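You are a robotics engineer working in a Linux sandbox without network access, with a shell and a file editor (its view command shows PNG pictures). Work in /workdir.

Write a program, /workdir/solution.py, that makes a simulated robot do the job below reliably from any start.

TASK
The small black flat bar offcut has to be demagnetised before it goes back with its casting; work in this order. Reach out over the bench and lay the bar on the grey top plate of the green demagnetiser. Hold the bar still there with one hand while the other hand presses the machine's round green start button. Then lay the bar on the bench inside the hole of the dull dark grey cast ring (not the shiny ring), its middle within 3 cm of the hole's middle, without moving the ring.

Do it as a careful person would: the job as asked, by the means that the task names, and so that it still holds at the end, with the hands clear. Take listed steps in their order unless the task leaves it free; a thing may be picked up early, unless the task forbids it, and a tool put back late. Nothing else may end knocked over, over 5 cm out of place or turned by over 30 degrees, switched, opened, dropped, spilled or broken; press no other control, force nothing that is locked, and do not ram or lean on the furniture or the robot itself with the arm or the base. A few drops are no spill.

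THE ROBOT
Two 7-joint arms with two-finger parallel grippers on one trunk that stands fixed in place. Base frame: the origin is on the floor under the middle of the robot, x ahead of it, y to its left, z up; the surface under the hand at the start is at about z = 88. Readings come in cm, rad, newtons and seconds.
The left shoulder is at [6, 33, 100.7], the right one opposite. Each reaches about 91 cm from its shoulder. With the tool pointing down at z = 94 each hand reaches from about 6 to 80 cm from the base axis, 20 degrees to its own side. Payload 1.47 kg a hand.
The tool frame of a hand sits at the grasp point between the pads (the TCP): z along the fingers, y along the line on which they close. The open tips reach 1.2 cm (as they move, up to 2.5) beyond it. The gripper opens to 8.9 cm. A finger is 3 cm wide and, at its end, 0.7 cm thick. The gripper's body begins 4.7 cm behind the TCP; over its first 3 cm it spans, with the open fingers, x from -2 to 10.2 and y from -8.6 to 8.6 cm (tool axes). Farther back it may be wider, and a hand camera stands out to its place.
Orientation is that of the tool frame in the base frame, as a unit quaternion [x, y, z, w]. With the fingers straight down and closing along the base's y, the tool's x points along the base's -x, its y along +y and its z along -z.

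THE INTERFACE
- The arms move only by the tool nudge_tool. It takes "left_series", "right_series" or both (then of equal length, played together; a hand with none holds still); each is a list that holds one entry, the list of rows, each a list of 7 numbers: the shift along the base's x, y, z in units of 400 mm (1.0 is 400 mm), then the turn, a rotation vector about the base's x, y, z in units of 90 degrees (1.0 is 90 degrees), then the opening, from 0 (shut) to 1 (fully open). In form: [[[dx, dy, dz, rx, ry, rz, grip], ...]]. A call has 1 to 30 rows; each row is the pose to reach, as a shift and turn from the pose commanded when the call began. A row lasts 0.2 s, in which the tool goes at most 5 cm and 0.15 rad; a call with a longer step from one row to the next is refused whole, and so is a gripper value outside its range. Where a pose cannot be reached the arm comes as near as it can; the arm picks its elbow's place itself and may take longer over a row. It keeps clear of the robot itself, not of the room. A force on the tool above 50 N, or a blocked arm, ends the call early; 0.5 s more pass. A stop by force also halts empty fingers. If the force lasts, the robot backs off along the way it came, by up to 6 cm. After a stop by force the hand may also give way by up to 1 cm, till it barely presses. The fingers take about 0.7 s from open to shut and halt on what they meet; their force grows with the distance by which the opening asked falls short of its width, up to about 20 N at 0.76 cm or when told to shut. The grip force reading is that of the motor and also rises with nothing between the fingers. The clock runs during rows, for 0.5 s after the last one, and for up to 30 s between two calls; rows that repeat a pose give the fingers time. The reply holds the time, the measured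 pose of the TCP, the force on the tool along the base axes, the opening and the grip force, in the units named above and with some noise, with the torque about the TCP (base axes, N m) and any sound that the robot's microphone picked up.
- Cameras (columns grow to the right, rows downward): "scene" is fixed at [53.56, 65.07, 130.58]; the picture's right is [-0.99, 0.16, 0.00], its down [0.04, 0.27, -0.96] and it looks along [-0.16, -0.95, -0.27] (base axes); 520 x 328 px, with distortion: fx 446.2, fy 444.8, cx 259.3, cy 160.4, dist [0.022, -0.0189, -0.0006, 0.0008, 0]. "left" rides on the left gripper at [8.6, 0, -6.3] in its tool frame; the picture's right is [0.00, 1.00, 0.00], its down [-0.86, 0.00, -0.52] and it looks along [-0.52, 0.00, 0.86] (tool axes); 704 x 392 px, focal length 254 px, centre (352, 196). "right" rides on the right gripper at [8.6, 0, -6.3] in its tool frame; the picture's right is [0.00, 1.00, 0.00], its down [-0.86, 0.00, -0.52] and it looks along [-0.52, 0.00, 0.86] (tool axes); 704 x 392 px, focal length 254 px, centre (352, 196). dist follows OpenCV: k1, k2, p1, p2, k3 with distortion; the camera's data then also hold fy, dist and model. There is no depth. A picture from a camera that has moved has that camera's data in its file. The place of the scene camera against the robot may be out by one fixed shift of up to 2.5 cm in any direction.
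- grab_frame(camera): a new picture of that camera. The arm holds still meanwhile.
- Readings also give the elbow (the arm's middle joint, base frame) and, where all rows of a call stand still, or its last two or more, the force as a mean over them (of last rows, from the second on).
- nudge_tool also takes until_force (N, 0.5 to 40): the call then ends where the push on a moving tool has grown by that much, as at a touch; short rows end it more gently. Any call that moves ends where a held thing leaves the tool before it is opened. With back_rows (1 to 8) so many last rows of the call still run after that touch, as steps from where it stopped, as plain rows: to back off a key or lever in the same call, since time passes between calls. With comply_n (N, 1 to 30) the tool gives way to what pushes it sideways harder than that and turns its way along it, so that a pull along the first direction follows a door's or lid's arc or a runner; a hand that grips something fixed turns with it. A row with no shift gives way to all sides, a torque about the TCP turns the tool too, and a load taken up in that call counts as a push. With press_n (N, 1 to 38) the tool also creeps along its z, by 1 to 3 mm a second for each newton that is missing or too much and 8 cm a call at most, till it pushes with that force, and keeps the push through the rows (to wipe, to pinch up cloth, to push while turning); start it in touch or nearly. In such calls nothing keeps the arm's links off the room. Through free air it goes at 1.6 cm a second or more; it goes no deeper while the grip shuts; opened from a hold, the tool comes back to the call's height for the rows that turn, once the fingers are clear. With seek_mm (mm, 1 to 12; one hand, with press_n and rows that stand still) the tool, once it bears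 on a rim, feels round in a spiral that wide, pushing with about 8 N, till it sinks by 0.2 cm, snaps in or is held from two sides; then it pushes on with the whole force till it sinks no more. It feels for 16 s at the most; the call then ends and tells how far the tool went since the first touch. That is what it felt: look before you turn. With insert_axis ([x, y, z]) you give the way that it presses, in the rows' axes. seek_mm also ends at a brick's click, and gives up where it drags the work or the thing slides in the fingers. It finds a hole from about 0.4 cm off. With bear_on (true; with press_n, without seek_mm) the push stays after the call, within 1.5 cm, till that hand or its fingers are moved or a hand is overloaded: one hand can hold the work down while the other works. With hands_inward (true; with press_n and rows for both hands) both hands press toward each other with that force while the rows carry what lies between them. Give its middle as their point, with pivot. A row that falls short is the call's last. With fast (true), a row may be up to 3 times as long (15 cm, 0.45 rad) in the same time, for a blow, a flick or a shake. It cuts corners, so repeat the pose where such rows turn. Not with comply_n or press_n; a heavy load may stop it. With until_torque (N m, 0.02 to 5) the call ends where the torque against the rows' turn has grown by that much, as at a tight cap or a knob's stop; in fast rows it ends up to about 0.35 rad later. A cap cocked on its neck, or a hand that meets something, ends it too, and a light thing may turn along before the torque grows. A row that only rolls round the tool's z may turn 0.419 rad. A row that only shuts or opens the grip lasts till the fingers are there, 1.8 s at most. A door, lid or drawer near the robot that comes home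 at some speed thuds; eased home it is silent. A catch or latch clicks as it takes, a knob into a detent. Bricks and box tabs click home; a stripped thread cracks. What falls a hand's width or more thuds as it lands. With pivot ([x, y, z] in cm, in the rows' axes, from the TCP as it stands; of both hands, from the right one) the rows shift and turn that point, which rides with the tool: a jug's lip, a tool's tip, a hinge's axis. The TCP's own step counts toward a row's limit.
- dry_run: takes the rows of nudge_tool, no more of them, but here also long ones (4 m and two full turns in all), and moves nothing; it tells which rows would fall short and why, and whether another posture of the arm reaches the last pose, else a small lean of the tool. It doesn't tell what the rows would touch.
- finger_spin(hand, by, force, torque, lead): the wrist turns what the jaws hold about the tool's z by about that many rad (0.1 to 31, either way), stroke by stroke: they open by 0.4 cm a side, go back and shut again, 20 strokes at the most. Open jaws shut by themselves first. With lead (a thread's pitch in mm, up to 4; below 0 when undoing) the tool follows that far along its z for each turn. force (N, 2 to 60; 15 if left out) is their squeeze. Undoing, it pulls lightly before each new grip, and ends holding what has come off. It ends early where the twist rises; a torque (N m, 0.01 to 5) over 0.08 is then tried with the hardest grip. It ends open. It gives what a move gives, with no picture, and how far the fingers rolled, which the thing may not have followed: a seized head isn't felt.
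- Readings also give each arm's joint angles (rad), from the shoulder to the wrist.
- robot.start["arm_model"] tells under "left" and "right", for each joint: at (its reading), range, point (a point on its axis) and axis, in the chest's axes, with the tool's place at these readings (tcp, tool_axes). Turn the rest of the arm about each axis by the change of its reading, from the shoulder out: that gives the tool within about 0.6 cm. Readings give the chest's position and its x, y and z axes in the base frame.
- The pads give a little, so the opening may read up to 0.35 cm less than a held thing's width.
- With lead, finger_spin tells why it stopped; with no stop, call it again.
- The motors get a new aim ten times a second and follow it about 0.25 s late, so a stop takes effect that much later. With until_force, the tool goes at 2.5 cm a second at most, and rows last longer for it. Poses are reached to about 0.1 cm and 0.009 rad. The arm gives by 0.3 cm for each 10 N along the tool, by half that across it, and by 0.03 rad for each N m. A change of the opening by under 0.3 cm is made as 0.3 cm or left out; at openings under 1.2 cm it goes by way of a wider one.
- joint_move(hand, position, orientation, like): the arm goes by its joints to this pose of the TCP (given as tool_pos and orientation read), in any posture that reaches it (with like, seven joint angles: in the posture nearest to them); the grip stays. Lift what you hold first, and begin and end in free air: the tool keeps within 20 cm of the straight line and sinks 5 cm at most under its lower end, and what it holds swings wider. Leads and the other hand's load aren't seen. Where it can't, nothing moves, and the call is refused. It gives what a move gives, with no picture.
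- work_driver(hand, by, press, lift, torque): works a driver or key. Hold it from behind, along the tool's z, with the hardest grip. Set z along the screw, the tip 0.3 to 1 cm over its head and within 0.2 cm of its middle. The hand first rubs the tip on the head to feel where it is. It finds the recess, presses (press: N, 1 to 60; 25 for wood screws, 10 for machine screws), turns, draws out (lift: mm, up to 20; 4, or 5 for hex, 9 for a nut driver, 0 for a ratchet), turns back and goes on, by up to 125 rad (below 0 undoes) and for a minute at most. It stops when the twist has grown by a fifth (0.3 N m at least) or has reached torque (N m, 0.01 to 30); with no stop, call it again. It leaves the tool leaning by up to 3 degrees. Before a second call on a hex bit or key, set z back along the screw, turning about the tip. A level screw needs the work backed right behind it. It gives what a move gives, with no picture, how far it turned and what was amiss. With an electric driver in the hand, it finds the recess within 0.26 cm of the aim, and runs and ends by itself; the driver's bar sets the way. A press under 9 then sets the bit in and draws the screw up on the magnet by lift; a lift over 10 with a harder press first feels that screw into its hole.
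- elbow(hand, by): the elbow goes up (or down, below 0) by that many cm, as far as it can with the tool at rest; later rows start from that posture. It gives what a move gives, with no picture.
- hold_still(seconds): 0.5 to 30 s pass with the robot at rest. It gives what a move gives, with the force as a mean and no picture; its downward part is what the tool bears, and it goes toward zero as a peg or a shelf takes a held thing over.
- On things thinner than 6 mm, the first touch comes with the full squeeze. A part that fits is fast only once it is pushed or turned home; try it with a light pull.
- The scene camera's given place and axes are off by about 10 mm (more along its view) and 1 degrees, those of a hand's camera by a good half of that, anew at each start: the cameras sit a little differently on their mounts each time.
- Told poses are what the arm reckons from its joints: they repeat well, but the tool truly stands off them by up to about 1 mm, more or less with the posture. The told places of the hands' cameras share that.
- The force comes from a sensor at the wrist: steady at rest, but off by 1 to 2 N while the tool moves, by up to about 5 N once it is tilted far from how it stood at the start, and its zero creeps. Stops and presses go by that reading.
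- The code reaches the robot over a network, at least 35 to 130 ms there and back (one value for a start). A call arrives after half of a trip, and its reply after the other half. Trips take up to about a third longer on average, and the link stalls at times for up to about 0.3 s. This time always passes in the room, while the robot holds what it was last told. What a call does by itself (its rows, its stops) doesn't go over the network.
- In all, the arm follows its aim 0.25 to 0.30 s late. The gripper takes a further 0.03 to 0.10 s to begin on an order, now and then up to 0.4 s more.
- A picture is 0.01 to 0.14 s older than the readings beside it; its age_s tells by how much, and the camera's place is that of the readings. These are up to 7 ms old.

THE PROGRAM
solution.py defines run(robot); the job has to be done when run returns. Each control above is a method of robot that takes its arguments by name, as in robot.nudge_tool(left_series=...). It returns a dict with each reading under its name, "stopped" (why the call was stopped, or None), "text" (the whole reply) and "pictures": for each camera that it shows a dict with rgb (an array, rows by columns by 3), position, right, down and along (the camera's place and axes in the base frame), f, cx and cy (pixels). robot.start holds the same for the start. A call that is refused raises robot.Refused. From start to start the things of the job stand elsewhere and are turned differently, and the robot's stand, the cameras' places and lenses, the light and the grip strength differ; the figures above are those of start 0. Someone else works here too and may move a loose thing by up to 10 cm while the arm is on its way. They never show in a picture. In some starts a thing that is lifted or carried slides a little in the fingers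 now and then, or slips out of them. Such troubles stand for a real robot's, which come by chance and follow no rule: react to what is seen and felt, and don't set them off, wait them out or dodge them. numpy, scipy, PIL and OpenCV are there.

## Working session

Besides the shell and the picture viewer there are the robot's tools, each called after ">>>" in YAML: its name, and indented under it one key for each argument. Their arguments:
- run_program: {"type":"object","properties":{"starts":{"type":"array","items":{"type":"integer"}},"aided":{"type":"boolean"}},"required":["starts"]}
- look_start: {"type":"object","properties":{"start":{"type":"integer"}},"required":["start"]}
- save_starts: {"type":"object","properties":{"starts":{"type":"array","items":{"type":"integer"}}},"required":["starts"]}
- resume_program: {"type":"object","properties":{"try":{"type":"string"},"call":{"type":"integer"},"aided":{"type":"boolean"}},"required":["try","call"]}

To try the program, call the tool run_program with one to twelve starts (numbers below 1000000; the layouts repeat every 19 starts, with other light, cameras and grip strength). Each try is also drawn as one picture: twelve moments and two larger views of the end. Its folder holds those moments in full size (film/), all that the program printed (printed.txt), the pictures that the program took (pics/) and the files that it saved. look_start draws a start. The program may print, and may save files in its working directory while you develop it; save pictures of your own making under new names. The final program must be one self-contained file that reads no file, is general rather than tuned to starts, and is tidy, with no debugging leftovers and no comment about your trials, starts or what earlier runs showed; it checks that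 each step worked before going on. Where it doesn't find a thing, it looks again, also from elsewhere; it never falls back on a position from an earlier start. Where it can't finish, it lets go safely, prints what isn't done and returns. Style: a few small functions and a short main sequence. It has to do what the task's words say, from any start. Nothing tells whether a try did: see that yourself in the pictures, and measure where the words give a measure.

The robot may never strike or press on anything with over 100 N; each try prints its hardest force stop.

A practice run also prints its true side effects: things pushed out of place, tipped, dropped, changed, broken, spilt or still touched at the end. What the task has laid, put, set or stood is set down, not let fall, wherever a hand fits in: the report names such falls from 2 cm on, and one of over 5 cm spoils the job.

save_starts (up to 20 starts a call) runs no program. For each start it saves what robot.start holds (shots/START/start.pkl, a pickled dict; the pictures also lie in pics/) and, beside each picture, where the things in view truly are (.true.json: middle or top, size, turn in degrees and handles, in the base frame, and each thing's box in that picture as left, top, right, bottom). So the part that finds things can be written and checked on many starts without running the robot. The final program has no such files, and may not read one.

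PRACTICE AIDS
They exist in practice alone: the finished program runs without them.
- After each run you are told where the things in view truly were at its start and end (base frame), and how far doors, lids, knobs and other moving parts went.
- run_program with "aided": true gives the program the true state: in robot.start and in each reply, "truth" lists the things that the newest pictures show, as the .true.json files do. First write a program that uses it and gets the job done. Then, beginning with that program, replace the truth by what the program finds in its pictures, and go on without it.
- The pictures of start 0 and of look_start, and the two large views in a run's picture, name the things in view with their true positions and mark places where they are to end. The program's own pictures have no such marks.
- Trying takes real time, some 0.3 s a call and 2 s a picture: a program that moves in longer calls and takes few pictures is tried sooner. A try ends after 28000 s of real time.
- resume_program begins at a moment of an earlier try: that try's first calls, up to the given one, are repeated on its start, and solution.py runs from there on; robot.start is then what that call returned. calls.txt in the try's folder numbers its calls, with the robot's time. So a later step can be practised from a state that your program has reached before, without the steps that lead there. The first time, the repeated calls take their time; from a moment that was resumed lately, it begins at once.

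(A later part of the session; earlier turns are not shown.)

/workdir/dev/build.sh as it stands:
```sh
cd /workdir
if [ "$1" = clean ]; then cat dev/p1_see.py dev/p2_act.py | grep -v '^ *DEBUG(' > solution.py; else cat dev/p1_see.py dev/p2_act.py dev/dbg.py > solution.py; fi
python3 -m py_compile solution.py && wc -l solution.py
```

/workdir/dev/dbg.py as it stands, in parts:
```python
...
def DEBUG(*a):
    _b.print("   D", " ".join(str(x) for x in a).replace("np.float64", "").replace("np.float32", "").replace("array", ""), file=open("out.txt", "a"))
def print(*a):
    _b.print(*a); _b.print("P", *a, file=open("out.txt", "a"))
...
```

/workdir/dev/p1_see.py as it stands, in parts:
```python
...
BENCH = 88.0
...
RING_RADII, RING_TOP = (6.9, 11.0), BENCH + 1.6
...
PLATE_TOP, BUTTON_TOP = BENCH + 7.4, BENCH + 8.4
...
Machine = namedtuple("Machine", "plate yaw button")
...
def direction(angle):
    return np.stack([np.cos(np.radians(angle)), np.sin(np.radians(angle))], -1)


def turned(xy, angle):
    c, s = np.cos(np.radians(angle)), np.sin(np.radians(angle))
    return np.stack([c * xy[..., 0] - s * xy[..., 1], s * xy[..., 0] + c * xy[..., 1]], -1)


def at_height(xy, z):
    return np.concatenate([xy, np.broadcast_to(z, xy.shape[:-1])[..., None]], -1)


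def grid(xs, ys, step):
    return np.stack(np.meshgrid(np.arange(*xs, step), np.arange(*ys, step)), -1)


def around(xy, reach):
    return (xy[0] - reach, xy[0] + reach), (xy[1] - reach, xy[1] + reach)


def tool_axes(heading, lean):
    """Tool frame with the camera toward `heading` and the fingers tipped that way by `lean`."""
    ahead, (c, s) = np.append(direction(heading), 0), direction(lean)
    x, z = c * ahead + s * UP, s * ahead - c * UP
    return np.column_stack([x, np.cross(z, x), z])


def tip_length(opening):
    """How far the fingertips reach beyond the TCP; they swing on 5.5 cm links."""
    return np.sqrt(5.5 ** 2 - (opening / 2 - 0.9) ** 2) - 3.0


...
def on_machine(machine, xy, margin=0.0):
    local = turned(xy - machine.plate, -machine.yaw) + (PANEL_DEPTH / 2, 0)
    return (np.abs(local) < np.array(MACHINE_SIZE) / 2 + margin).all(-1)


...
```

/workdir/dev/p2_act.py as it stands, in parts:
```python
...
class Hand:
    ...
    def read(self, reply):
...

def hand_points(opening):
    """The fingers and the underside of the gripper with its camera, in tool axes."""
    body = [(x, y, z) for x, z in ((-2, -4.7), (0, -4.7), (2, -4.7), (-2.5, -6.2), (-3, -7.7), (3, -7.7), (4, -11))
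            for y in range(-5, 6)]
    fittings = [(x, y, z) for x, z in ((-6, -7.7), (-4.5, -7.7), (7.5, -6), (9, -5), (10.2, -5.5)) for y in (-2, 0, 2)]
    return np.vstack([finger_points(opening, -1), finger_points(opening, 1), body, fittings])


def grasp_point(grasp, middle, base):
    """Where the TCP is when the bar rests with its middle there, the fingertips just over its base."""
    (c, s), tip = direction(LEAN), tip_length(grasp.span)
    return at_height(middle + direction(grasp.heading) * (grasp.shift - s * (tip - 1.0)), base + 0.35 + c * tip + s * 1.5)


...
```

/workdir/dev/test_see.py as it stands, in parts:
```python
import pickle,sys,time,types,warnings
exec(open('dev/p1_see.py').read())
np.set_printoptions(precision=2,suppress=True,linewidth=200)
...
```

View /workdir/runs/006_start0/film.png

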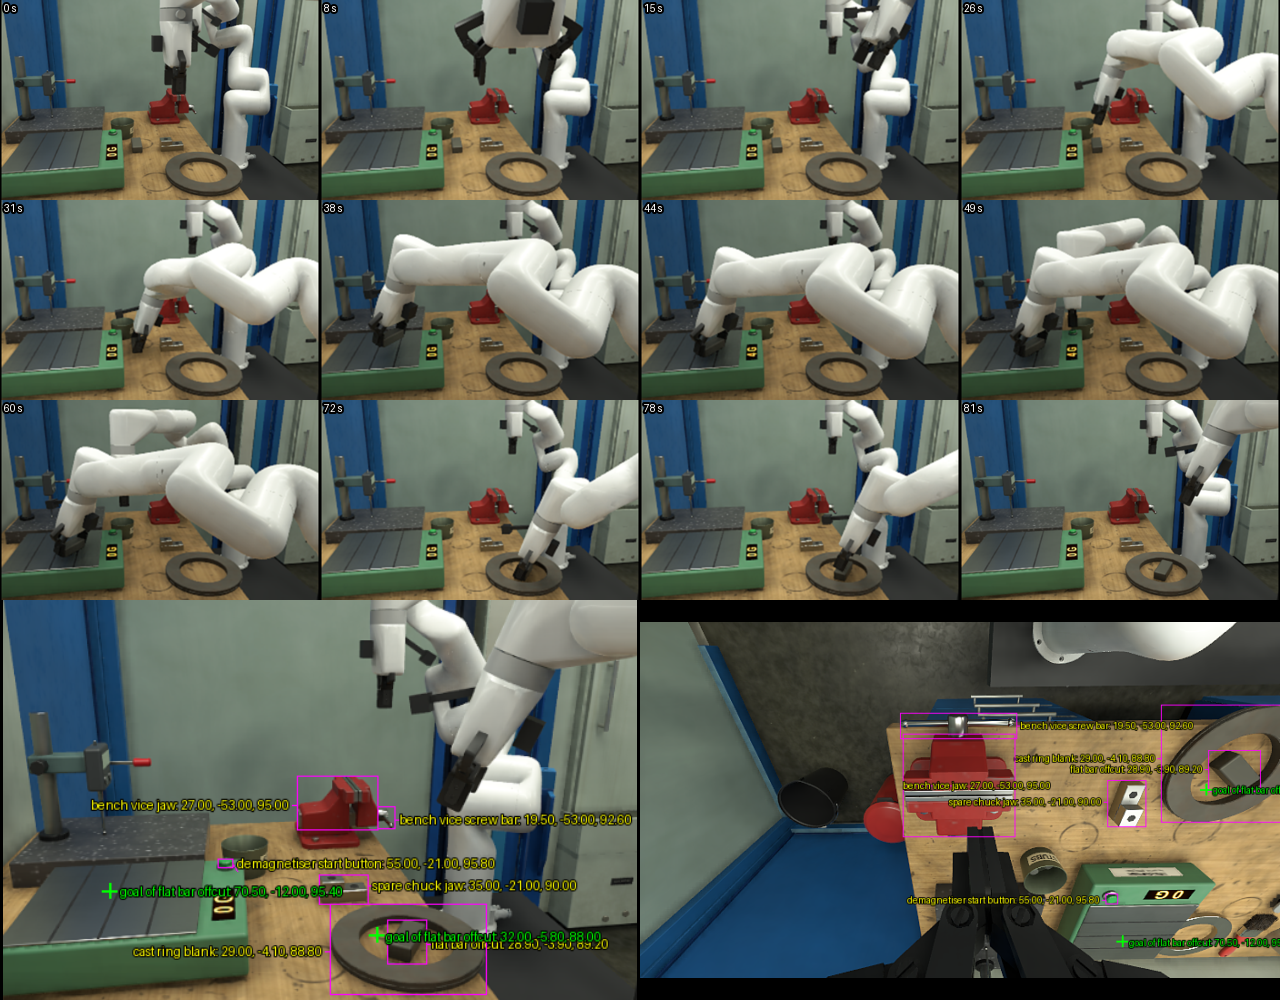

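>>> run_program:
  starts: [15,9,7,10,18,11,16,2]
  aided: true

```text
start 15: the program ran to its end; ended at 75 s after 49 calls; force stops 0; side effects: none; picture: runs/007_start15/film.png
truly, at the start (base frame, cm): flat bar offcut middle [43.6, -21.2, 89.2], turned 90.0 degrees; demagnetiser plate top [65.5, -12.0, 95.4], turned 90.0 degrees; demagnetiser start button middle [50.0, -21.0, 95.8], slid to -0.0 (shut 0.0, open 0.5); checking bench top top [55.0, 25.0, 88.0], turned 90.0 degrees; spare chuck jaw middle [30.0, -21.0, 90.0], turned 90.0 degrees; cast ring blank middle [28.6, -6.9, 88.8], turned 90.0 degrees; stub tin middle [46.5, -35.0, 91.0], turned 90.0 degrees; bar stub middle [44.8, -36.0, 89.2], turned 90.0 degrees; bench vice jaw middle [22.0, -53.0, 95.0], slid to -0.0 (shut 0.0, open 8.0); bar stub middle [46.5, -33.0, 89.2], turned 90.0 degrees; bar stub middle [48.2, -36.0, 89.2], turned 90.0 degrees; bench vice screw bar middle [14.5, -53.0, 92.6], turned to -0.0 degrees (shut 0.0, open 200.0)
truly, at the end (base frame, cm): flat bar offcut middle [28.7, -6.8, 89.2], turned 55.0 degrees; demagnetiser plate top [65.5, -12.0, 95.4], turned 90.0 degrees; demagnetiser start button middle [50.0, -21.0, 95.8], slid to -0.0 (shut 0.0, open 0.5); checking bench top top [55.0, 25.0, 88.0], turned 90.0 degrees; cast ring blank middle [28.6, -6.9, 88.8], turned 90.0 degrees; bench vice jaw middle [22.0, -53.0, 95.0], slid to -0.0 (shut 0.0, open 8.0); bench vice screw bar middle [14.5, -53.0, 92.6], turned to -0.0 degrees (shut 0.0, open 200.0); spare chuck jaw middle [30.0, -21.0, 90.0], turned 90.0 degrees; stub tin middle [46.5, -35.0, 91.0], turned 90.0 degrees; bar stub middle [46.5, -33.0, 89.2], turned 90.0 degrees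; bar stub middle [48.2, -36.0, 89.2], turned 90.0 degrees
truly, parts that move: demagnetiser start button slides from 0 (shut) to 5 (open) mm: -0 at the start, -0 to 3.8 on the way, -0 at the end; bench vice jaw slides from 0 (shut) to 80 (open) mm: -0 at the start, -0 to -0 on the way, -0 at the end; bench vice screw bar turns from 0 (shut) to 200 (open) degrees: -0 at the start, -0 to -0 on the way, -0 at the end; parts scale tare button slides from 0 (shut) to 2 (open) mm: -0 at the start, -0 to -0 on the way, -0 at the end; gauge power key slides from 0 (shut) to 2 (open) mm: -0 at the start, -0 to -0 on the way, -0 at the end; gauge zero key slides from 0 (shut) to 2 (open) mm: -0 at the start, -0 to -0 on the way, -0 at the end; gauge plunger slides from 0 (shut) to 28 (open) mm: -0 at the start, -0 to -0 on the way, -0 at the end
The bar lies 0.2 cm from the middle of the ring.
Done.

start 9: the program ran to its end; ended at 75 s after 49 calls; force stops 0; side effects: none; picture: runs/007_start9/film.png
truly, at the start (base frame, cm): flat bar offcut middle [33.0, -23.7, 89.2], turned 90.0 degrees; demagnetiser plate top [65.5, -7.0, 95.4], turned 90.0 degrees; demagnetiser start button middle [50.0, -16.0, 95.8], slid to -0.0 (shut 0.0, open 0.5); checking bench top top [55.0, 30.0, 88.0], turned 90.0 degrees; cast ring blank middle [37.7, 19.0, 88.8], turned 90.0 degrees; spare chuck jaw middle [30.0, -16.0, 90.0], turned 90.0 degrees; parts scale tare button middle [46.4, 39.0, 89.9], slid to -0.0 (shut 0.0, open 0.2); stub tin middle [46.5, -30.0, 91.0], turned 90.0 degrees; bar stub middle [46.5, -28.0, 89.2], turned 90.0 degrees; bar stub middle [44.8, -31.0, 89.2], turned 90.0 degrees; demagnetiser middle [62.5, -7.0, 91.7], turned 90.0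 degrees; bar stub middle [48.3, -31.0, 89.2], turned 90.0 degrees; bench vice jaw middle [22.0, -48.0, 95.0], slid to -0.0 (shut 0.0, open 8.0); parts scale middle [55.0, 44.5, 88.9], turned -90.0 degrees
truly, at the end (base frame, cm): flat bar offcut middle [37.6, 18.9, 89.2], turned 145.0 degrees; demagnetiser plate top [65.5, -7.0, 95.4], turned 90.0 degrees; demagnetiser start button middle [50.0, -16.0, 95.8], slid to -0.0 (shut 0.0, open 0.5); checking bench top top [55.0, 30.0, 88.0], turned 90.0 degrees; cast ring blank middle [37.7, 19.0, 88.8], turned 90.0 degrees; bench vice jaw middle [22.0, -48.0, 95.0], slid to -0.0 (shut 0.0, open 8.0); bench vice screw bar middle [14.5, -48.0, 92.6], turned to -0.0 degrees (shut 0.0, open 200.0); parts scale tare button middle [46.4, 39.0, 89.9], slid to -0.0 (shut 0.0, open 0.2); parts scale middle [55.0, 44.5, 88.9], turned -90.0 degrees; bar stub middle [44.8, -31.0, 89.2], turned 90.0 degrees; spare chuck jaw middle [30.0, -16.0, 90.0], turned 90.0 degrees
truly, parts that move: demagnetiser start button slides from 0 (shut) to 5 (open) mm: -0 at the start, -0 to 3.8 on the way, -0 at the end; parts scale tare button slides from 0 (shut) to 2 (open) mm: -0 at the start, -0 to -0 on the way, -0 at the end; bench vice jaw slides from 0 (shut) to 80 (open) mm: -0 at the start, -0 to -0 on the way, -0 at the end; bench vice screw bar turns from 0 (shut) to 200 (open) degrees: -0 at the start, -0 to -0 on the way, -0 at the end; gauge power key slides from 0 (shut) to 2 (open) mm: -0 at the start, -0 to -0 on the way, -0 at the end; gauge zero key slides from 0 (shut) to 2 (open) mm: -0 at the start, -0 to -0 on the way, -0 at the end; gauge plunger slides from 0 (shut) to 28 (open) mm: -0 at the start, -0 to -0 on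 the way, -0 at the end
The bar lies 0.1 cm from the middle of the ring.
Done.

start 7: the program ran to its end; ended at 90 s after 64 calls; force stops 0; side effects: none; picture: runs/007_start7/film.png
truly, at the start (base frame, cm): flat bar offcut middle [41.7, -17.8, 89.2], turned 90.0 degrees; demagnetiser plate top [65.5, -7.0, 95.4], turned 90.0 degrees; demagnetiser start button middle [50.0, -16.0, 95.8], slid to -0.0 (shut 0.0, open 0.5); checking bench top top [55.0, 30.0, 88.0], turned 90.0 degrees; cast ring blank middle [25.3, -0.6, 88.8], turned 90.0 degrees; spare chuck jaw middle [30.0, -16.0, 90.0], turned 90.0 degrees; stub tin middle [46.5, -30.0, 91.0], turned 90.0 degrees; bar stub middle [44.8, -31.0, 89.2], turned 90.0 degrees; bench vice jaw middle [22.0, -48.0, 95.0], slid to -0.0 (shut 0.0, open 8.0); bar stub middle [46.5, -28.0, 89.2], turned 90.0 degrees; demagnetiser middle [62.5, -7.0, 91.7], turned 90.0 degrees; bar stub middle [48.3, -31.0, 89.2], turned 90.0 degrees; parts scale tare button middle [46.4, 39.0, 89.9], slid to -0.0 (shut 0.0, open 0.2)
truly, at the end (base frame, cm): flat bar offcut middle [25.1, -0.5, 89.2], turned 55.0 degrees; demagnetiser plate top [65.5, -7.0, 95.4], turned 90.0 degrees; demagnetiser start button middle [50.0, -16.0, 95.8], slid to -0.0 (shut 0.0, open 0.5); checking bench top top [55.0, 30.0, 88.0], turned 90.0 degrees; cast ring blank middle [25.3, -0.6, 88.8], turned 90.0 degrees; bench vice jaw middle [22.0, -48.0, 95.0], slid to -0.0 (shut 0.0, open 8.0); bench vice screw bar middle [14.5, -48.0, 92.6], turned to -0.0 degrees (shut 0.0, open 200.0); spare chuck jaw middle [30.0, -16.0, 90.0], turned 90.0 degrees
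truly, parts that move: demagnetiser start button slides from 0 (shut) to 5 (open) mm: -0 at the start, -0 to 3.7 on the way, -0 at the end; bench vice jaw slides from 0 (shut) to 80 (open) mm: -0 at the start, -0 to -0 on the way, -0 at the end; parts scale tare button slides from 0 (shut) to 2 (open) mm: -0 at the start, -0 to -0 on the way, -0 at the end; bench vice screw bar turns from 0 (shut) to 200 (open) degrees: -0 at the start, -0 to -0 on the way, -0 at the end; gauge power key slides from 0 (shut) to 2 (open) mm: -0 at the start, -0 to -0 on the way, -0 at the end; gauge lifting lever turns from 0 (shut) to 45 (open) degrees: -0 at the start, -0 to -0 on the way, -0 at the end; gauge zero key slides from 0 (shut) to 2 (open) mm: -0 at the start, -0 to -0 on the way, -0 at the end; gauge plunger slides from 0 (shut) to 28 (open) mm: -0 at the start, -0 to -0 on the way, -0 at the end
Setback: the bar has been moved.
The bar lies 0.3 cm from the middle of the ring.
Done.

start 10: the program ran to its end; ended at 74 s after 50 calls; force stops 0; side effects: none; picture: runs/007_start10/film.png
truly, at the start (base frame, cm): flat bar offcut middle [46.8, -9.5, 89.2], turned 90.0 degrees; demagnetiser plate top [70.5, -7.0, 95.4], turned 90.0 degrees; demagnetiser start button middle [55.0, -16.0, 95.8], slid to -0.0 (shut 0.0, open 0.5); checking bench top top [60.0, 30.0, 88.0], turned 90.0 degrees; cast ring blank middle [29.3, 0.2, 88.8], turned 90.0 degrees; spare chuck jaw middle [35.0, -16.0, 90.0], turned 90.0 degrees; stub tin middle [51.5, -30.0, 91.0], turned 90.0 degrees; bar stub middle [49.8, -31.0, 89.2], turned 90.0 degrees; bar stub middle [51.5, -28.0, 89.2], turned 90.0 degrees; bench vice jaw middle [27.0, -48.0, 95.0], slid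 to -0.0 (shut 0.0, open 8.0); bar stub middle [53.3, -31.0, 89.2], turned 90.0 degrees; parts scale tare button middle [51.4, 39.0, 89.9], slid to -0.0 (shut 0.0, open 0.2); demagnetiser middle [67.5, -7.0, 91.7], turned 90.0 degrees; bench vice screw bar middle [19.5, -48.0, 92.6], turned to -0.0 degrees (shut 0.0, open 200.0)
truly, at the end (base frame, cm): flat bar offcut middle [29.2, 0.1, 89.2], turned 55.0 degrees; demagnetiser plate top [70.5, -7.0, 95.4], turned 90.0 degrees; demagnetiser start button middle [55.0, -16.0, 95.8], slid to -0.0 (shut 0.0, open 0.5); checking bench top top [60.0, 30.0, 88.0], turned 90.0 degrees; cast ring blank middle [29.3, 0.2, 88.8], turned 90.0 degrees; bench vice jaw middle [27.0, -48.0, 95.0], slid to -0.0 (shut 0.0, open 8.0); bench vice screw bar middle [19.5, -48.0, 92.6], turned to -0.0 degrees (shut 0.0, open 200.0); spare chuck jaw middle [35.0, -16.0, 90.0], turned 90.0 degrees
truly, parts that move: demagnetiser start button slides from 0 (shut) to 5 (open) mm: -0 at the start, -0 to 3.7 on the way, -0 at the end; bench vice jaw slides from 0 (shut) to 80 (open) mm: -0 at the start, -0 to -0 on the way, -0 at the end; parts scale tare button slides from 0 (shut) to 2 (open) mm: -0 at the start, -0 to -0 on the way, -0 at the end; bench vice screw bar turns from 0 (shut) to 200 (open) degrees: -0 at the start, -0 to -0 on the way, -0 at the end; gauge power key slides from 0 (shut) to 2 (open) mm: -0 at the start, -0 to -0 on the way, -0 at the end; gauge zero key slides from 0 (shut) to 2 (open) mm: -0 at the start, -0 to -0 on the way, -0 at the end; gauge plunger slides from 0 (shut) to 28 (open) mm: -0 at the start, -0 to -0 on the way, -0 at the end
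The bar lies 0.2 cm from the middle of the ring.
Done.

start 18: the program ran to its end; ended at 77 s after 49 calls; force stops 0; side effects: none; picture: runs/007_start18/film.png
truly, at the start (base frame, cm): flat bar offcut middle [28.3, -13.6, 89.2], turned 90.0 degrees; demagnetiser plate top [65.5, -12.0, 95.4], turned 90.0 degrees; demagnetiser start button middle [50.0, -21.0, 95.8], slid to -0.0 (shut 0.0, open 0.5); checking bench top top [55.0, 25.0, 88.0], turned 90.0 degrees; spare chuck jaw middle [30.0, -21.0, 90.0], turned 90.0 degrees; cast ring blank middle [49.6, 16.4, 88.8], turned 90.0 degrees; stub tin middle [46.5, -35.0, 91.0], turned 90.0 degrees; bar stub middle [46.5, -33.0, 89.2], turned 90.0 degrees; bar stub middle [44.8, -36.0, 89.2], turned 90.0 degrees; bar stub middle [48.3, -36.0, 89.2], turned 90.0 degrees; parts scale tare button middle [46.4, 34.0, 89.9], slid to -0.0 (shut 0.0, open 0.2); demagnetiser middle [62.5, -12.0, 91.7], turned 90.0 degrees; bench vice jaw middle [22.0, -53.0, 95.0], slid to -0.0 (shut 0.0, open 8.0)
truly, at the end (base frame, cm): flat bar offcut middle [49.5, 16.5, 89.2], turned 145.0 degrees; demagnetiser plate top [65.5, -12.0, 95.4], turned 90.0 degrees; demagnetiser start button middle [50.0, -21.0, 95.8], slid to -0.0 (shut 0.0, open 0.5); checking bench top top [55.0, 25.0, 88.0], turned 90.0 degrees; cast ring blank middle [49.6, 16.4, 88.8], turned 90.0 degrees; bench vice jaw middle [22.0, -53.0, 95.0], slid to -0.0 (shut 0.0, open 8.0); parts scale tare button middle [46.4, 34.0, 89.9], slid to -0.0 (shut 0.0, open 0.2); bench vice screw bar middle [14.5, -53.0, 92.6], turned to -0.0 degrees (shut 0.0, open 200.0); parts scale middle [55.0, 39.5, 88.9], turned -90.0 degrees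; turned ring middle [78.5, 16.0, 88.7], turned 90.0 degrees; demagnetiser middle [62.5, -12.0, 91.7], turned 90.0 degrees; wire brush middle [57.0, 54.5, 90.0], turned -180.0 degrees; bar stub middle [44.8, -36.0, 89.2], turned 90.0 degrees; stub tin middle [46.5, -35.0, 91.0], turned 90.0 degrees; oil brush middle [79.5, 33.0, 88.8], turned -180.0 degrees; spare chuck jaw middle [30.0, -21.0, 90.0], turned 90.0 degrees
truly, parts that move: demagnetiser start button slides from 0 (shut) to 5 (open) mm: -0 at the start, -0 to 3.6 on the way, -0 at the end; parts scale tare button slides from 0 (shut) to 2 (open) mm: -0 at the start, -0 to -0 on the way, -0 at the end; bench vice jaw slides from 0 (shut) to 80 (open) mm: -0 at the start, -0 to -0 on the way, -0 at the end; bench vice screw bar turns from 0 (shut) to 200 (open) degrees: -0 at the start, -0 to -0 on the way, -0 at the end; gauge plunger slides from 0 (shut) to 28 (open) mm: -0 at the start, -0 to -0 on the way, -0 at the end
The bar lies 0.2 cm from the middle of the ring.
Done.

start 11: the program ran to its end; ended at 78 s after 49 calls; force stops 0; side effects: none; picture: runs/007_start11/film.png
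truly, at the start (base frame, cm): flat bar offcut middle [21.2, 3.3, 89.2], turned 90.0 degrees; demagnetiser plate top [65.5, -7.0, 95.4], turned 90.0 degrees; demagnetiser start button middle [50.0, -16.0, 95.8], slid to -0.0 (shut 0.0, open 0.5); checking bench top top [55.0, 30.0, 88.0], turned 90.0 degrees; spare chuck jaw middle [30.0, -16.0, 90.0], turned 90.0 degrees; stub tin middle [46.5, -30.0, 91.0], turned 90.0 degrees; bar stub middle [46.5, -28.0, 89.2], turned 90.0 degrees; bar stub middle [44.8, -31.0, 89.2], turned 90.0 degrees; bar stub middle [48.3, -31.0, 89.2], turned 90.0 degrees; cast ring blank middle [44.5, 22.3, 88.8], turned 90.0 degrees; demagnetiser middle [62.5, -7.0, 91.7], turned 90.0 degrees; bench vice jaw middle [22.0, -48.0, 95.0], slid to -0.0 (shut 0.0, open 8.0); parts scale tare button middle [46.4, 39.0, 89.9], slid to -0.0 (shut 0.0, open 0.2); bench vice screw bar middle [14.5, -48.0, 92.6], turned to -0.0 degrees (shut 0.0, open 200.0); gauge power key middle [72.8, -39.3, 105.0], slid to -0.0 (shut 0.0, open 0.2)
truly, at the end (base frame, cm): flat bar offcut middle [44.4, 22.4, 89.2], turned 145.0 degrees; demagnetiser plate top [65.5, -7.0, 95.4], turned 90.0 degrees; demagnetiser start button middle [50.0, -16.0, 95.8], slid to -0.0 (shut 0.0, open 0.5); checking bench top top [55.0, 30.0, 88.0], turned 90.0 degrees; cast ring blank middle [44.5, 22.3, 88.8], turned 90.0 degrees; bench vice jaw middle [22.0, -48.0, 95.0], slid to -0.0 (shut 0.0, open 8.0); parts scale tare button middle [46.4, 39.0, 89.9], slid to -0.0 (shut 0.0, open 0.2); bench vice screw bar middle [14.5, -48.0, 92.6], turned to -0.0 degrees (shut 0.0, open 200.0); parts scale middle [55.0, 44.5, 88.9], turned -90.0 degrees; wire brush middle [57.0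, 59.5, 90.0], turned -180.0 degrees
truly, parts that move: demagnetiser start button slides from 0 (shut) to 5 (open) mm: -0 at the start, -0 to 3.7 on the way, -0 at the end; bench vice jaw slides from 0 (shut) to 80 (open) mm: -0 at the start, -0 to -0 on the way, -0 at the end; parts scale tare button slides from 0 (shut) to 2 (open) mm: -0 at the start, -0 to -0 on the way, -0 at the end; bench vice screw bar turns from 0 (shut) to 200 (open) degrees: -0 at the start, -0 to -0 on the way, -0 at the end; gauge power key slides from 0 (shut) to 2 (open) mm: -0 at the start, -0 to -0 on the way, -0 at the end; gauge plunger slides from 0 (shut) to 28 (open) mm: -0 at the start, -0 to -0 on the way, -0 at the end; gauge lifting lever turns from 0 (shut) to 45 (open) degrees: -0 at the start, -0 to -0 on the way, -0 at the end
The bar lies 0.1 cm from the middle of the ring.
Done.

start 16: the program ran to its end; ended at 67 s after 73 calls; force stops 0; side effects: none; picture: runs/007_start16/film.png
truly, at the start (base frame, cm): flat bar offcut middle [21.2, 13.6, 89.2], turned 90.0 degrees; demagnetiser plate top [65.5, -7.0, 95.4], turned 90.0 degrees; demagnetiser start button middle [50.0, -16.0, 95.8], slid to -0.0 (shut 0.0, open 0.5); checking bench top top [55.0, 30.0, 88.0], turned 90.0 degrees; cast ring blank middle [48.7, 22.9, 88.8], turned 90.0 degrees; spare chuck jaw middle [30.0, -16.0, 90.0], turned 90.0 degrees; parts scale tare button middle [46.4, 39.0, 89.9], slid to -0.0 (shut 0.0, open 0.2); stub tin middle [46.5, -30.0, 91.0], turned 90.0 degrees; bar stub middle [46.5, -28.0, 89.2], turned 90.0 degrees; bar stub middle [44.8, -31.0, 89.2], turned 90.0 degrees; bar stub middle [48.2, -31.0, 89.2], turned 90.0 degrees; demagnetiser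 middle [62.5, -7.0, 91.7], turned 90.0 degrees; parts scale middle [55.0, 44.5, 88.9], turned -90.0 degrees
truly, at the end (base frame, cm): flat bar offcut middle [43.2, 3.1, 89.2], turned 113.0 degrees; demagnetiser plate top [65.5, -7.0, 95.4], turned 90.0 degrees; demagnetiser start button middle [50.0, -16.0, 95.8], slid to -0.0 (shut 0.0, open 0.5); checking bench top top [55.0, 30.0, 88.0], turned 90.0 degrees; bench vice jaw middle [22.0, -48.0, 95.0], slid to -0.0 (shut 0.0, open 8.0); bench vice screw bar middle [14.5, -48.0, 92.6], turned to -0.0 degrees (shut 0.0, open 200.0); cast ring blank middle [48.7, 22.9, 88.8], turned 90.0 degrees; spare chuck jaw middle [30.0, -16.0, 90.0], turned 90.0 degrees; demagnetiser middle [62.5, -7.0, 91.7], turned 90.0 degrees; parts scale tare button middle [46.4, 39.0, 89.9], slid to -0.0 (shut 0.0, open 0.2); bar stub middle [46.5, -28.0, 89.2], turned 90.0 degrees; stub tin middle [46.5, -30.0, 91.0], turned 90.0 degrees
truly, parts that move: demagnetiser start button slides from 0 (shut) to 5 (open) mm: -0 at the start, -0 to -0 on the way, -0 at the end; parts scale tare button slides from 0 (shut) to 2 (open) mm: -0 at the start, -0 to -0 on the way, -0 at the end; bench vice jaw slides from 0 (shut) to 80 (open) mm: -0 at the start, -0 to -0 on the way, -0 at the end; bench vice screw bar turns from 0 (shut) to 200 (open) degrees: -0 at the start, -0 to -0 on the way, -0 at the end
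Setback: the left hand did not get there (stopped in row 11 (left hand): the held thing left the tool; the commanded pose is now the measured one).
Setback: there is no room to take hold of the bar.
Setback: there is no room to take hold of the bar.
Setback: there is no room to take hold of the bar.
Setback: there is no room to take hold of the bar.
Setback: there is no room to take hold of the bar.
Setback: there is no room to take hold of the bar.
Setback: there is no room to take hold of the bar.
Not done: the bar is not demagnetised, and not in the ring.

start 2: the program ran to its end; ended at 93 s after 64 calls; force stops 0; side effects: none; picture: runs/007_start2/film.png
truly, at the start (base frame, cm): flat bar offcut middle [26.2, -25.8, 89.2], turned 90.0 degrees; demagnetiser plate top [65.5, -7.0, 95.4], turned 90.0 degrees; demagnetiser start button middle [50.0, -16.0, 95.8], slid to -0.0 (shut 0.0, open 0.5); checking bench top top [55.0, 30.0, 88.0], turned 90.0 degrees; spare chuck jaw middle [30.0, -16.0, 90.0], turned 90.0 degrees; stub tin middle [46.5, -30.0, 91.0], turned 90.0 degrees; bar stub middle [46.5, -28.0, 89.2], turned 90.0 degrees; bar stub middle [44.8, -31.0, 89.2], turned 90.0 degrees; cast ring blank middle [33.7, 5.3, 88.8], turned 90.0 degrees; bar stub middle [48.3, -31.0, 89.2], turned 90.0 degrees; demagnetiser middle [62.5, -7.0, 91.7], turned 90.0 degrees; bench vice jaw middle [22.0, -48.0, 95.0], slid to -0.0 (shut 0.0, open 8.0); parts scale tare button middle [46.4, 39.0, 89.9], slid to -0.0 (shut 0.0, open 0.2)
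truly, at the end (base frame, cm): flat bar offcut middle [33.5, 5.4, 89.2], turned 145.0 degrees; demagnetiser plate top [65.5, -7.0, 95.4], turned 90.0 degrees; demagnetiser start button middle [50.0, -16.0, 95.8], slid to -0.0 (shut 0.0, open 0.5); checking bench top top [55.0, 30.0, 88.0], turned 90.0 degrees; cast ring blank middle [33.7, 5.3, 88.8], turned 90.0 degrees; bench vice jaw middle [22.0, -48.0, 95.0], slid to -0.0 (shut 0.0, open 8.0); bench vice screw bar middle [14.5, -48.0, 92.6], turned to -0.0 degrees (shut 0.0, open 200.0); spare chuck jaw middle [30.0, -16.0, 90.0], turned 90.0 degrees; parts scale tare button middle [46.4, 39.0, 89.9], slid to -0.0 (shut 0.0, open 0.2); demagnetiser middle [62.5, -7.0, 91.7], turned 90.0 degrees
truly, parts that move: demagnetiser start button slides from 0 (shut) to 5 (open) mm: -0 at the start, -0 to 3.7 on the way, -0 at the end; bench vice jaw slides from 0 (shut) to 80 (open) mm: -0 at the start, -0 to -0 on the way, -0 at the end; parts scale tare button slides from 0 (shut) to 2 (open) mm: -0 at the start, -0 to -0 on the way, -0 at the end; bench vice screw bar turns from 0 (shut) to 200 (open) degrees: -0 at the start, -0 to -0 on the way, -0 at the end; gauge power key slides from 0 (shut) to 2 (open) mm: -0 at the start, -0 to -0 on the way, -0 at the end; gauge plunger slides from 0 (shut) to 28 (open) mm: -0 at the start, -0 to -0 on the way, -0 at the end
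Setback: the bar has been moved.
The bar lies 0.2 cm from the middle of the ring.
Done.
```

```bash
cd /workdir; sed -n '13,48p' runs/007_start16/out.txt | cut -c1-250 ; ls runs/007_start16/pics | head -30; grep -h "D final\|D track\|Setback" runs/007_start{7,2}/out.txt | cut -c1-170
```

```text
19.6 l 6 [] [ 16.36  17.14 112.93 -35.29  19.63] w 8.88 F [0.2, 1.3, 0.3] gf 0.0   q [ 1.2 -1.2  0.   2.5 -0.2  1.6  0.6]
   D pic 4 left ([21.2, 13.6, 89.2], 90.0, 0)
   D bars [(([21.2, 13.6]), 90, 3.5, (88.0), (0.7)), (([21.2, 13.6]), 90, 3.5, (88.0), (0.7)), (([21.2, 13.6]), 90, 3.5, (88.0), (0.7)), (([21.2, 13.7]), 99, 2.5, (88.0), (0.42)), (([21.2, 13.7]), 99, 2.5, (88.0), (0.42)), (([21.2, 13.7]), 99, 2.5, (
   D grasps [((1.36), ([-90. ,   3.5,   6.1,   0. ]), (91.6)), ((1.19), ([90. ,  3.5,  6.1,  0. ]), (91.3)), ((1.16), ([-90. ,   3.5,   6.1,   1. ]), (91.5)), ((1.16), ([-90. ,   3.5,   6.1,  -1. ]), (91.8)), ((1.16), ([-90. ,   3.5,   4.8,   0. ]), 
22.4 l 8 [] [ 21.21  14.03 101.23 -90.08  19.71] w 6.07 F [0.0, -0.3, 0.5] gf 0.0   q [ 1.5 -1.4 -0.6  2.8 -0.5  1.4 -0.2]
   D pic 5 left ([21.2, 13.6, 89.2], 90.0, 0)
   D track [-0.01 -0.02] 0.2458131353305788 0.7648400852964066
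23.6 l 3 [] [ 21.29  14.16  95.13 -89.64  19.47] w 6.07 F [0.4, 0.0, 0.2] gf 0.0   q [ 1.5 -1.4 -0.7  2.9 -0.6  1.2 -0.3]
   D pic 6 left ([21.2, 13.6, 89.2], 90.0, 0)
   D track [0.05 0.04] -0.2340046000991549 0.7817546768722677
24.5 l 1 [] [ 21.25  14.13  94.45 -90.11  19.38] w 6.07 F [0.1, 0.0, -0.2] gf 0.1   q [ 1.5 -1.4 -0.7  2.9 -0.6  1.2 -0.3]
26.4 l 6 ['until_force'] [ 21.26  14.11  91.2  -90.04  19.46] w 6.07 F [0.2, -0.1, 0.0] gf 0.0   q [ 1.4 -1.4 -0.8  3.  -0.7  1.1 -0.3]
   D pic 7 left ([21.2, 13.6, 89.2], 90.0, 0)
   D final (Bar(middle=([21.3 , 13.65]), yaw=(90.4895012069556), width=3.5, base=(88.0), top=(90.5)), (0.6453183486643157)) Bar(middle=([21.28, 13.66]), yaw=(90.05187321633727), width=3.5, base=(88.0), top=(90.5))
28.1 l 3 [] [ 21.3   14.15  91.18 -89.96  19.63] w 3.46 F [-0.4, 2.0, 1.4] gf 27.8   q [ 1.4 -1.4 -0.8  3.  -0.7  1.1 -0.3]
29.9 l 6 [] [ 21.25  14.16 101.58 -89.71  19.55] w 3.46 F [0.2, 0.1, -5.0] gf 27.8   q [ 1.5 -1.4 -0.5  2.7 -0.5  1.4 -0.2]
32.8 l 17 [] [ 48.28   1.22 101.55 -56.01  19.89] w 0.0 F [-0.1, 0.1, 0.4] gf 20.0 stopped in row 11 (left hand): the held thing left the tool; the commanded pose is now the measured one ['heard: thud'] q [ 2.1 -0.4 -1.4  2.1 -0.4  0.9 -0.1]
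P Setback: the left hand did not get there (stopped in row 11 (left hand): the held thing left the tool; the commanded pose is now the measured one).
36.5 l 3 [] [ 48.29   1.24 101.54 -56.01  19.89] w 1.49 F [0.2, 0.0, 0.3] gf 0.0   q [ 2.1 -0.4 -1.4  2.1 -0.4  0.9 -0.1]
37.2 l 1 [] [ 48.29   1.26 104.33 -56.07  19.89] w 1.49 F [0.8, 0.0, 0.2] gf 0.2   q [ 2.1 -0.4 -1.3  2.  -0.4  0.9 -0.1]
38.0 r 1 [] [ 19.98 -51.95 119.96 180.    -0.11] w 0.0 F [-0.1, 0.1, 0.1] gf 18.9   q [ 1.1 -1.3 -0.4  1.8 -0.7  2.5 -2.7]
39.3 l 3 [] [ 43.38   4.7  113.04 -34.9   20.44] w 1.49 F [0.2, 0.2, 0.1] gf 0.1   q [ 1.7 -0.5 -0.8  2.  -0.5  1.2  0.4]
   D pic 8 left ([43.2, 3.1, 89.2], 113.0, 0)
   D bars [(([43.2,  3.1]), 113, 3.5, (88.0), (0.64)), (([43.2,  3.2]), 113, 3.5, (88.0), (0.64)), (([43.2,  3.1]), 113, 3.5, (88.0), (0.64)), (([43.3,  3. ]), 119, 2.5, (88.0), (0.4)), (([43.3,  3.1]), 105, 2.5, (88.0), (0.41)), (([43.3,  3.1]), 105
40.6 l 2 [] [ 38.28   6.56 113.02 -34.98  19.59] w 1.49 F [-0.4, 0.0, 0.1] gf 0.0   q [ 1.6 -0.6 -0.7  2.1 -0.5  1.3  0.5]
   D pic 9 left ([43.2, 3.1, 89.2], 113.0, 0)
   D bars [(([43.3,  3.2]), 113, 3.5, (88.0), (0.66)), (([43.3,  3.2]), 113, 3.5, (88.0), (0.66)), (([43.3,  3.2]), 113, 3.5, (88.0), (0.66)), (([43.2,  3.1]), 104, 2.5, (88.0), (0.41)), (([43.3,  3.1]), 121, 2.5, (88.0), (0.38)), (([43.2,  3.1]), 10
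   D grasps []
P Setback: there is no room to take hold of the bar.
43.8 r 1 [] [ 19.96 -51.97 119.98 180.    -0.11] w 0.0 F [0.2, 0.0, 0.2] gf 19.0   q [ 1.1 -1.3 -0.4  1.8 -0.7  2.5 -2.7]
44.6 l 1 [] [ 38.34   6.67 113.   -35.01  20.07] w 1.49 F [0.6, -0.2, 0.6] gf 0.1   q [ 1.6 -0.7 -0.7  2.1 -0.5  1.3  0.5]
   D pic 10 left ([43.2, 3.1, 89.2], 113.0, 0)
   D bars [(([43.3,  3.2]), 113, 3.5, (88.0), (0.66)), (([43.3,  3.2]), 113, 3.5, (88.0), (0.66)), (([43.3,  3.2]), 113, 3.5, (88.0), (0.66)), (([43.3,  3.1]), 104, 2.5, (88.0), (0.41)), (([43.3,  3.1]), 121, 2.5, (88.0), (0.39)), (([43.3,  3.1]), 10
   D grasps []
P Setback: there is no room to take hold of the bar.
47.9 r 1 [] [ 20.   -51.99 120.01 180.     0.46] w 0.0 F [0.2, 0.0, -0.3] gf 19.7   q [ 1.1 -1.3 -0.4  1.8 -0.7  2.5 -2.7]
000_left.json
000_left.png
000_right.json
000_right.png
000_scene.json
000_scene.png
003_left.json
003_left.png
006_left.json
006_left.png
008_left.json
008_left.png
011_left.json
011_left.png
015_left.json
015_left.png
018_left.json
018_left.png
020_left.json
020_left.png
024_left.json
024_left.png
038_left.json
038_left.png
041_left.json
041_left.png
048_left.json
048_left.png
054_left.json
054_left.png
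   D track [0.1  0.01] -0.5164944471943897 0.7729564425102597
   D track [0. 0.] 0.0 0.0
P Setback: the bar has been moved.
   D track [ 0.03 -0.  ] 0.0535563014640843 0.7368202182590023
   D track [0.06 0.01] -0.16095093549392914 0.8202110593524752
   D final (Bar(middle=([ 38.85, -22.45]), yaw=(89.02553715683224), width=3.5, base=(88.0), top=(90.5)), (0.3783899619655582)) Bar(middle=([ 38.82, -22.74]), yaw=(90.6059
   D track [-0.08 -0.06] 0.14736856453136227 0.7520435533891042
   D track [0. 0.] 0.0 0.0
P Setback: the bar has been moved.
   D track [-0.05 -0.09] -0.3911022316470252 0.7207213606502478
   D track [0.02 0.03] -0.18938367605608164 0.7623444782242433
   D final (Bar(middle=([ 18.62, -27.11]), yaw=(91.0387160393355), width=3.5, base=(88.0), top=(90.5)), (0.6401487917873341)) Bar(middle=([ 18.5 , -27.09]), yaw=(91.05349
```

View /workdir/runs/007_start16/film.png

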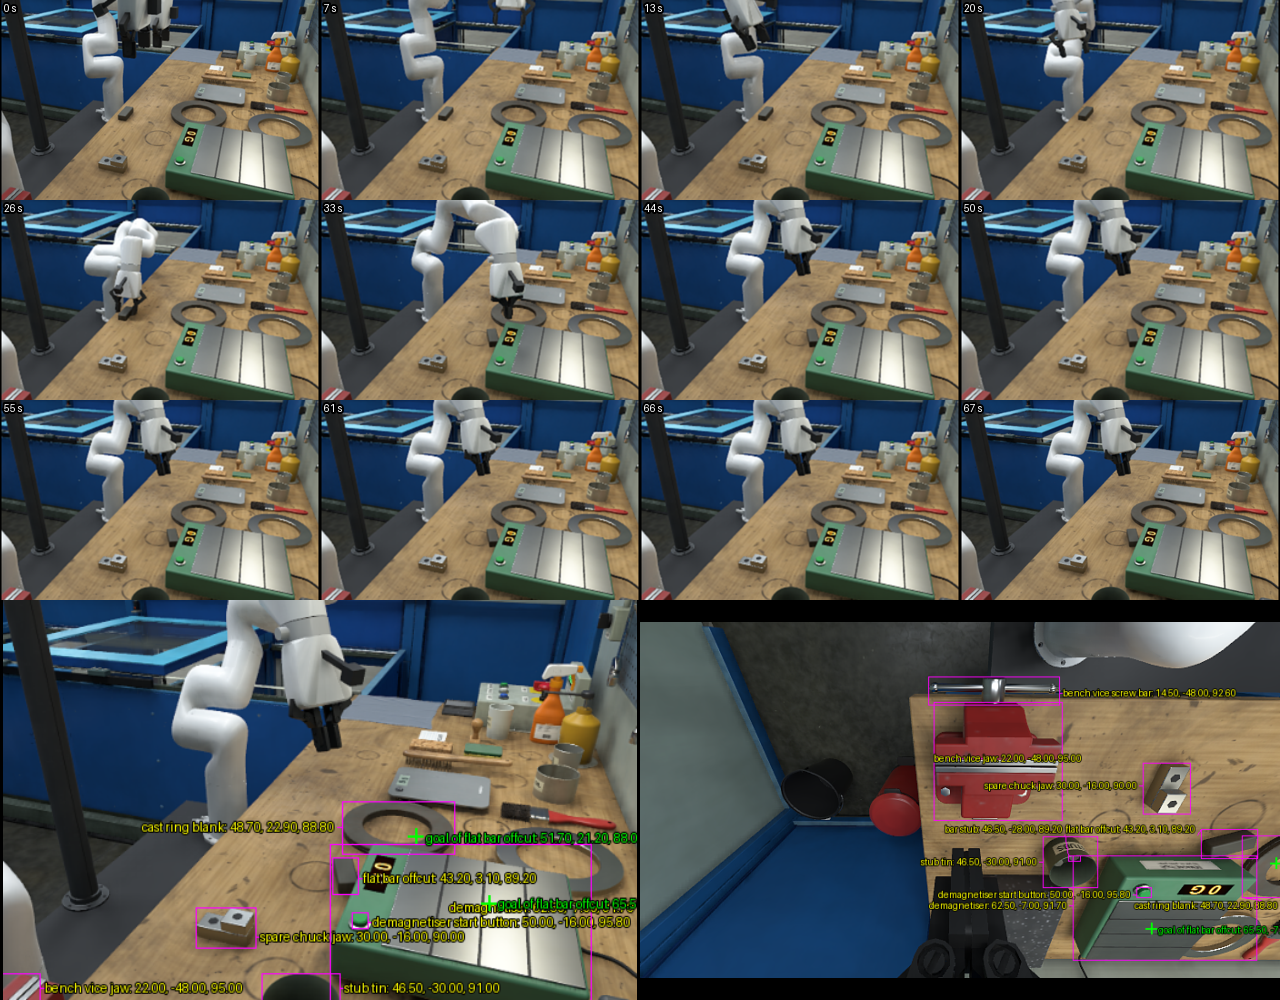

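```bash
cd /workdir; cat > dev/mc.py <<'E'
import json,glob,pickle
exec(open('dev/p1_see.py').read()); DEBUG=lambda *a:0
src=open('dev/p2_act.py').read()
exec(src[src.index('def hand_points'):src.index('def grasp_point')])
rng=np.random.default_rng(0)
def truth(s):
    T={}
    for f in glob.glob(f'shots/{s}/**/*.true.json',recursive=True):
        d=json.load(open(f)); d=d if isinstance(d,list) else d.get('things',d)
        for t in d: T[t['name']]=t
    return T
def gp(h,span,shift,lean,rise,mid):
    (c,s),tip=direction(lean),tip_length(span)
    return at_height(mid+direction(h)*(shift-s*(tip-1.0)),BENCH+0.35+rise+c*tip+s*1.5)
sets={'now':dict(ls=(0,),xs=(0,1,1.8),rises=(0,),leans=(20,)),
 'shifts':dict(ls=(0,.8,1.4),xs=(0,1,1.8,2.6),rises=(0,),leans=(20,)),
 '+rise':dict(ls=(0,.8,1.4),xs=(0,1,1.8,2.6),rises=(0,.7,1.4),leans=(20,)),
 '+lean':dict(ls=(0,.8,1.4),xs=(0,1,1.8,2.6),rises=(0,.7,1.4),leans=(20,35)),
 '+lean10':dict(ls=(0,.8,1.4),xs=(0,1,1.8,2.6),rises=(0,.7,1.4),leans=(20,8))}
fails={k:[] for k in sets};N=0
for s in range(19):
    T=truth(s); P=np.array(T['demagnetiser plate']['top'][:2]); R=np.array(T['cast ring blank']['centre'][:2]); B=np.array(T['flat bar offcut']['centre'][:2])
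    m=Machine(P,0,P+(-15.5,-9)); jaw=P+(-35.5,-9); tin=P+(-19,-23)
    def H(xy,g):
        r=np.linalg.norm(xy-R,axis=-1)
        return np.select([np.linalg.norm(xy-m.button,axis=-1)<1.6,on_machine(m,xy,g),(r>6.9)&(r<11),(np.abs(xy-jaw)<np.array((1.7,4))+g).all(-1),np.linalg.norm(xy-tin,axis=-1)<4.5+g],[BUTTON_TOP,PLATE_TOP,RING_TOP,BENCH+4.5,BENCH+6.5],BENCH)
    n=0
    while n<25:
        a=B if rng.random()<.5 else R; mid=a+rng.random()*(P-a)+rng.normal(0,2,2); yaw=rng.random()*180
        if H(mid+turned(grid((-4,4.1),(-1.75,1.8),.25),yaw),0).max()>BENCH: continue
        n+=1;N+=1
        xy=grid(*around(mid,15),.4).reshape(-1,2); h=H(xy,.3)
        tree=cKDTree(np.vstack([at_height(xy,h-d)[h-d>BENCH+.3] for d in np.arange(0,12,.5)]+[(0,0,0)]))
        for k,o in sets.items():
            def ok():
              for lean in o['leans']:
               for rise in o['rises']:
                for q in range(-5,5):
                    hd=yaw+90*q
                    if not -170<hd<80: continue
                    ways=[(8,8.9,x*g) for x in o['ls'] for g in (-1,1)] if q%2 else [(3.5,3.5+p,x*g) for p in (1.3,) for x in o['xs'] for g in (-1,1)]
                    for span,op,sh in ways:
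                        if tree.query(gp(hd,span,sh,lean,rise,mid)+hand_points(op)@tool_axes(hd,lean).T,distance_upper_bound=.4)[0].min()>.35: return True
            if not ok(): fails[k].append((s,np.round(mid-P,1).tolist(),round(yaw),round(float(np.linalg.norm(mid-R)),1)))
for k in sets: print(k,len(fails[k]),N)
print(fails['+rise'])
E
time python3 dev/mc.py
```

```text
now 32 475
shifts 12 475
+rise 4 475
+lean 2 475
+lean10 4 475
[(2, [-23.0, -15.7], 48, 29.4), (2, [-22.2, -13.5], 104, 27.5), (12, [-22.4, -14.2], 110, 41.8), (12, [-23.7, -14.6], 106, 42.3)]
real	0m11.377s
user	0m11.376s
sys	0m0.112s
```

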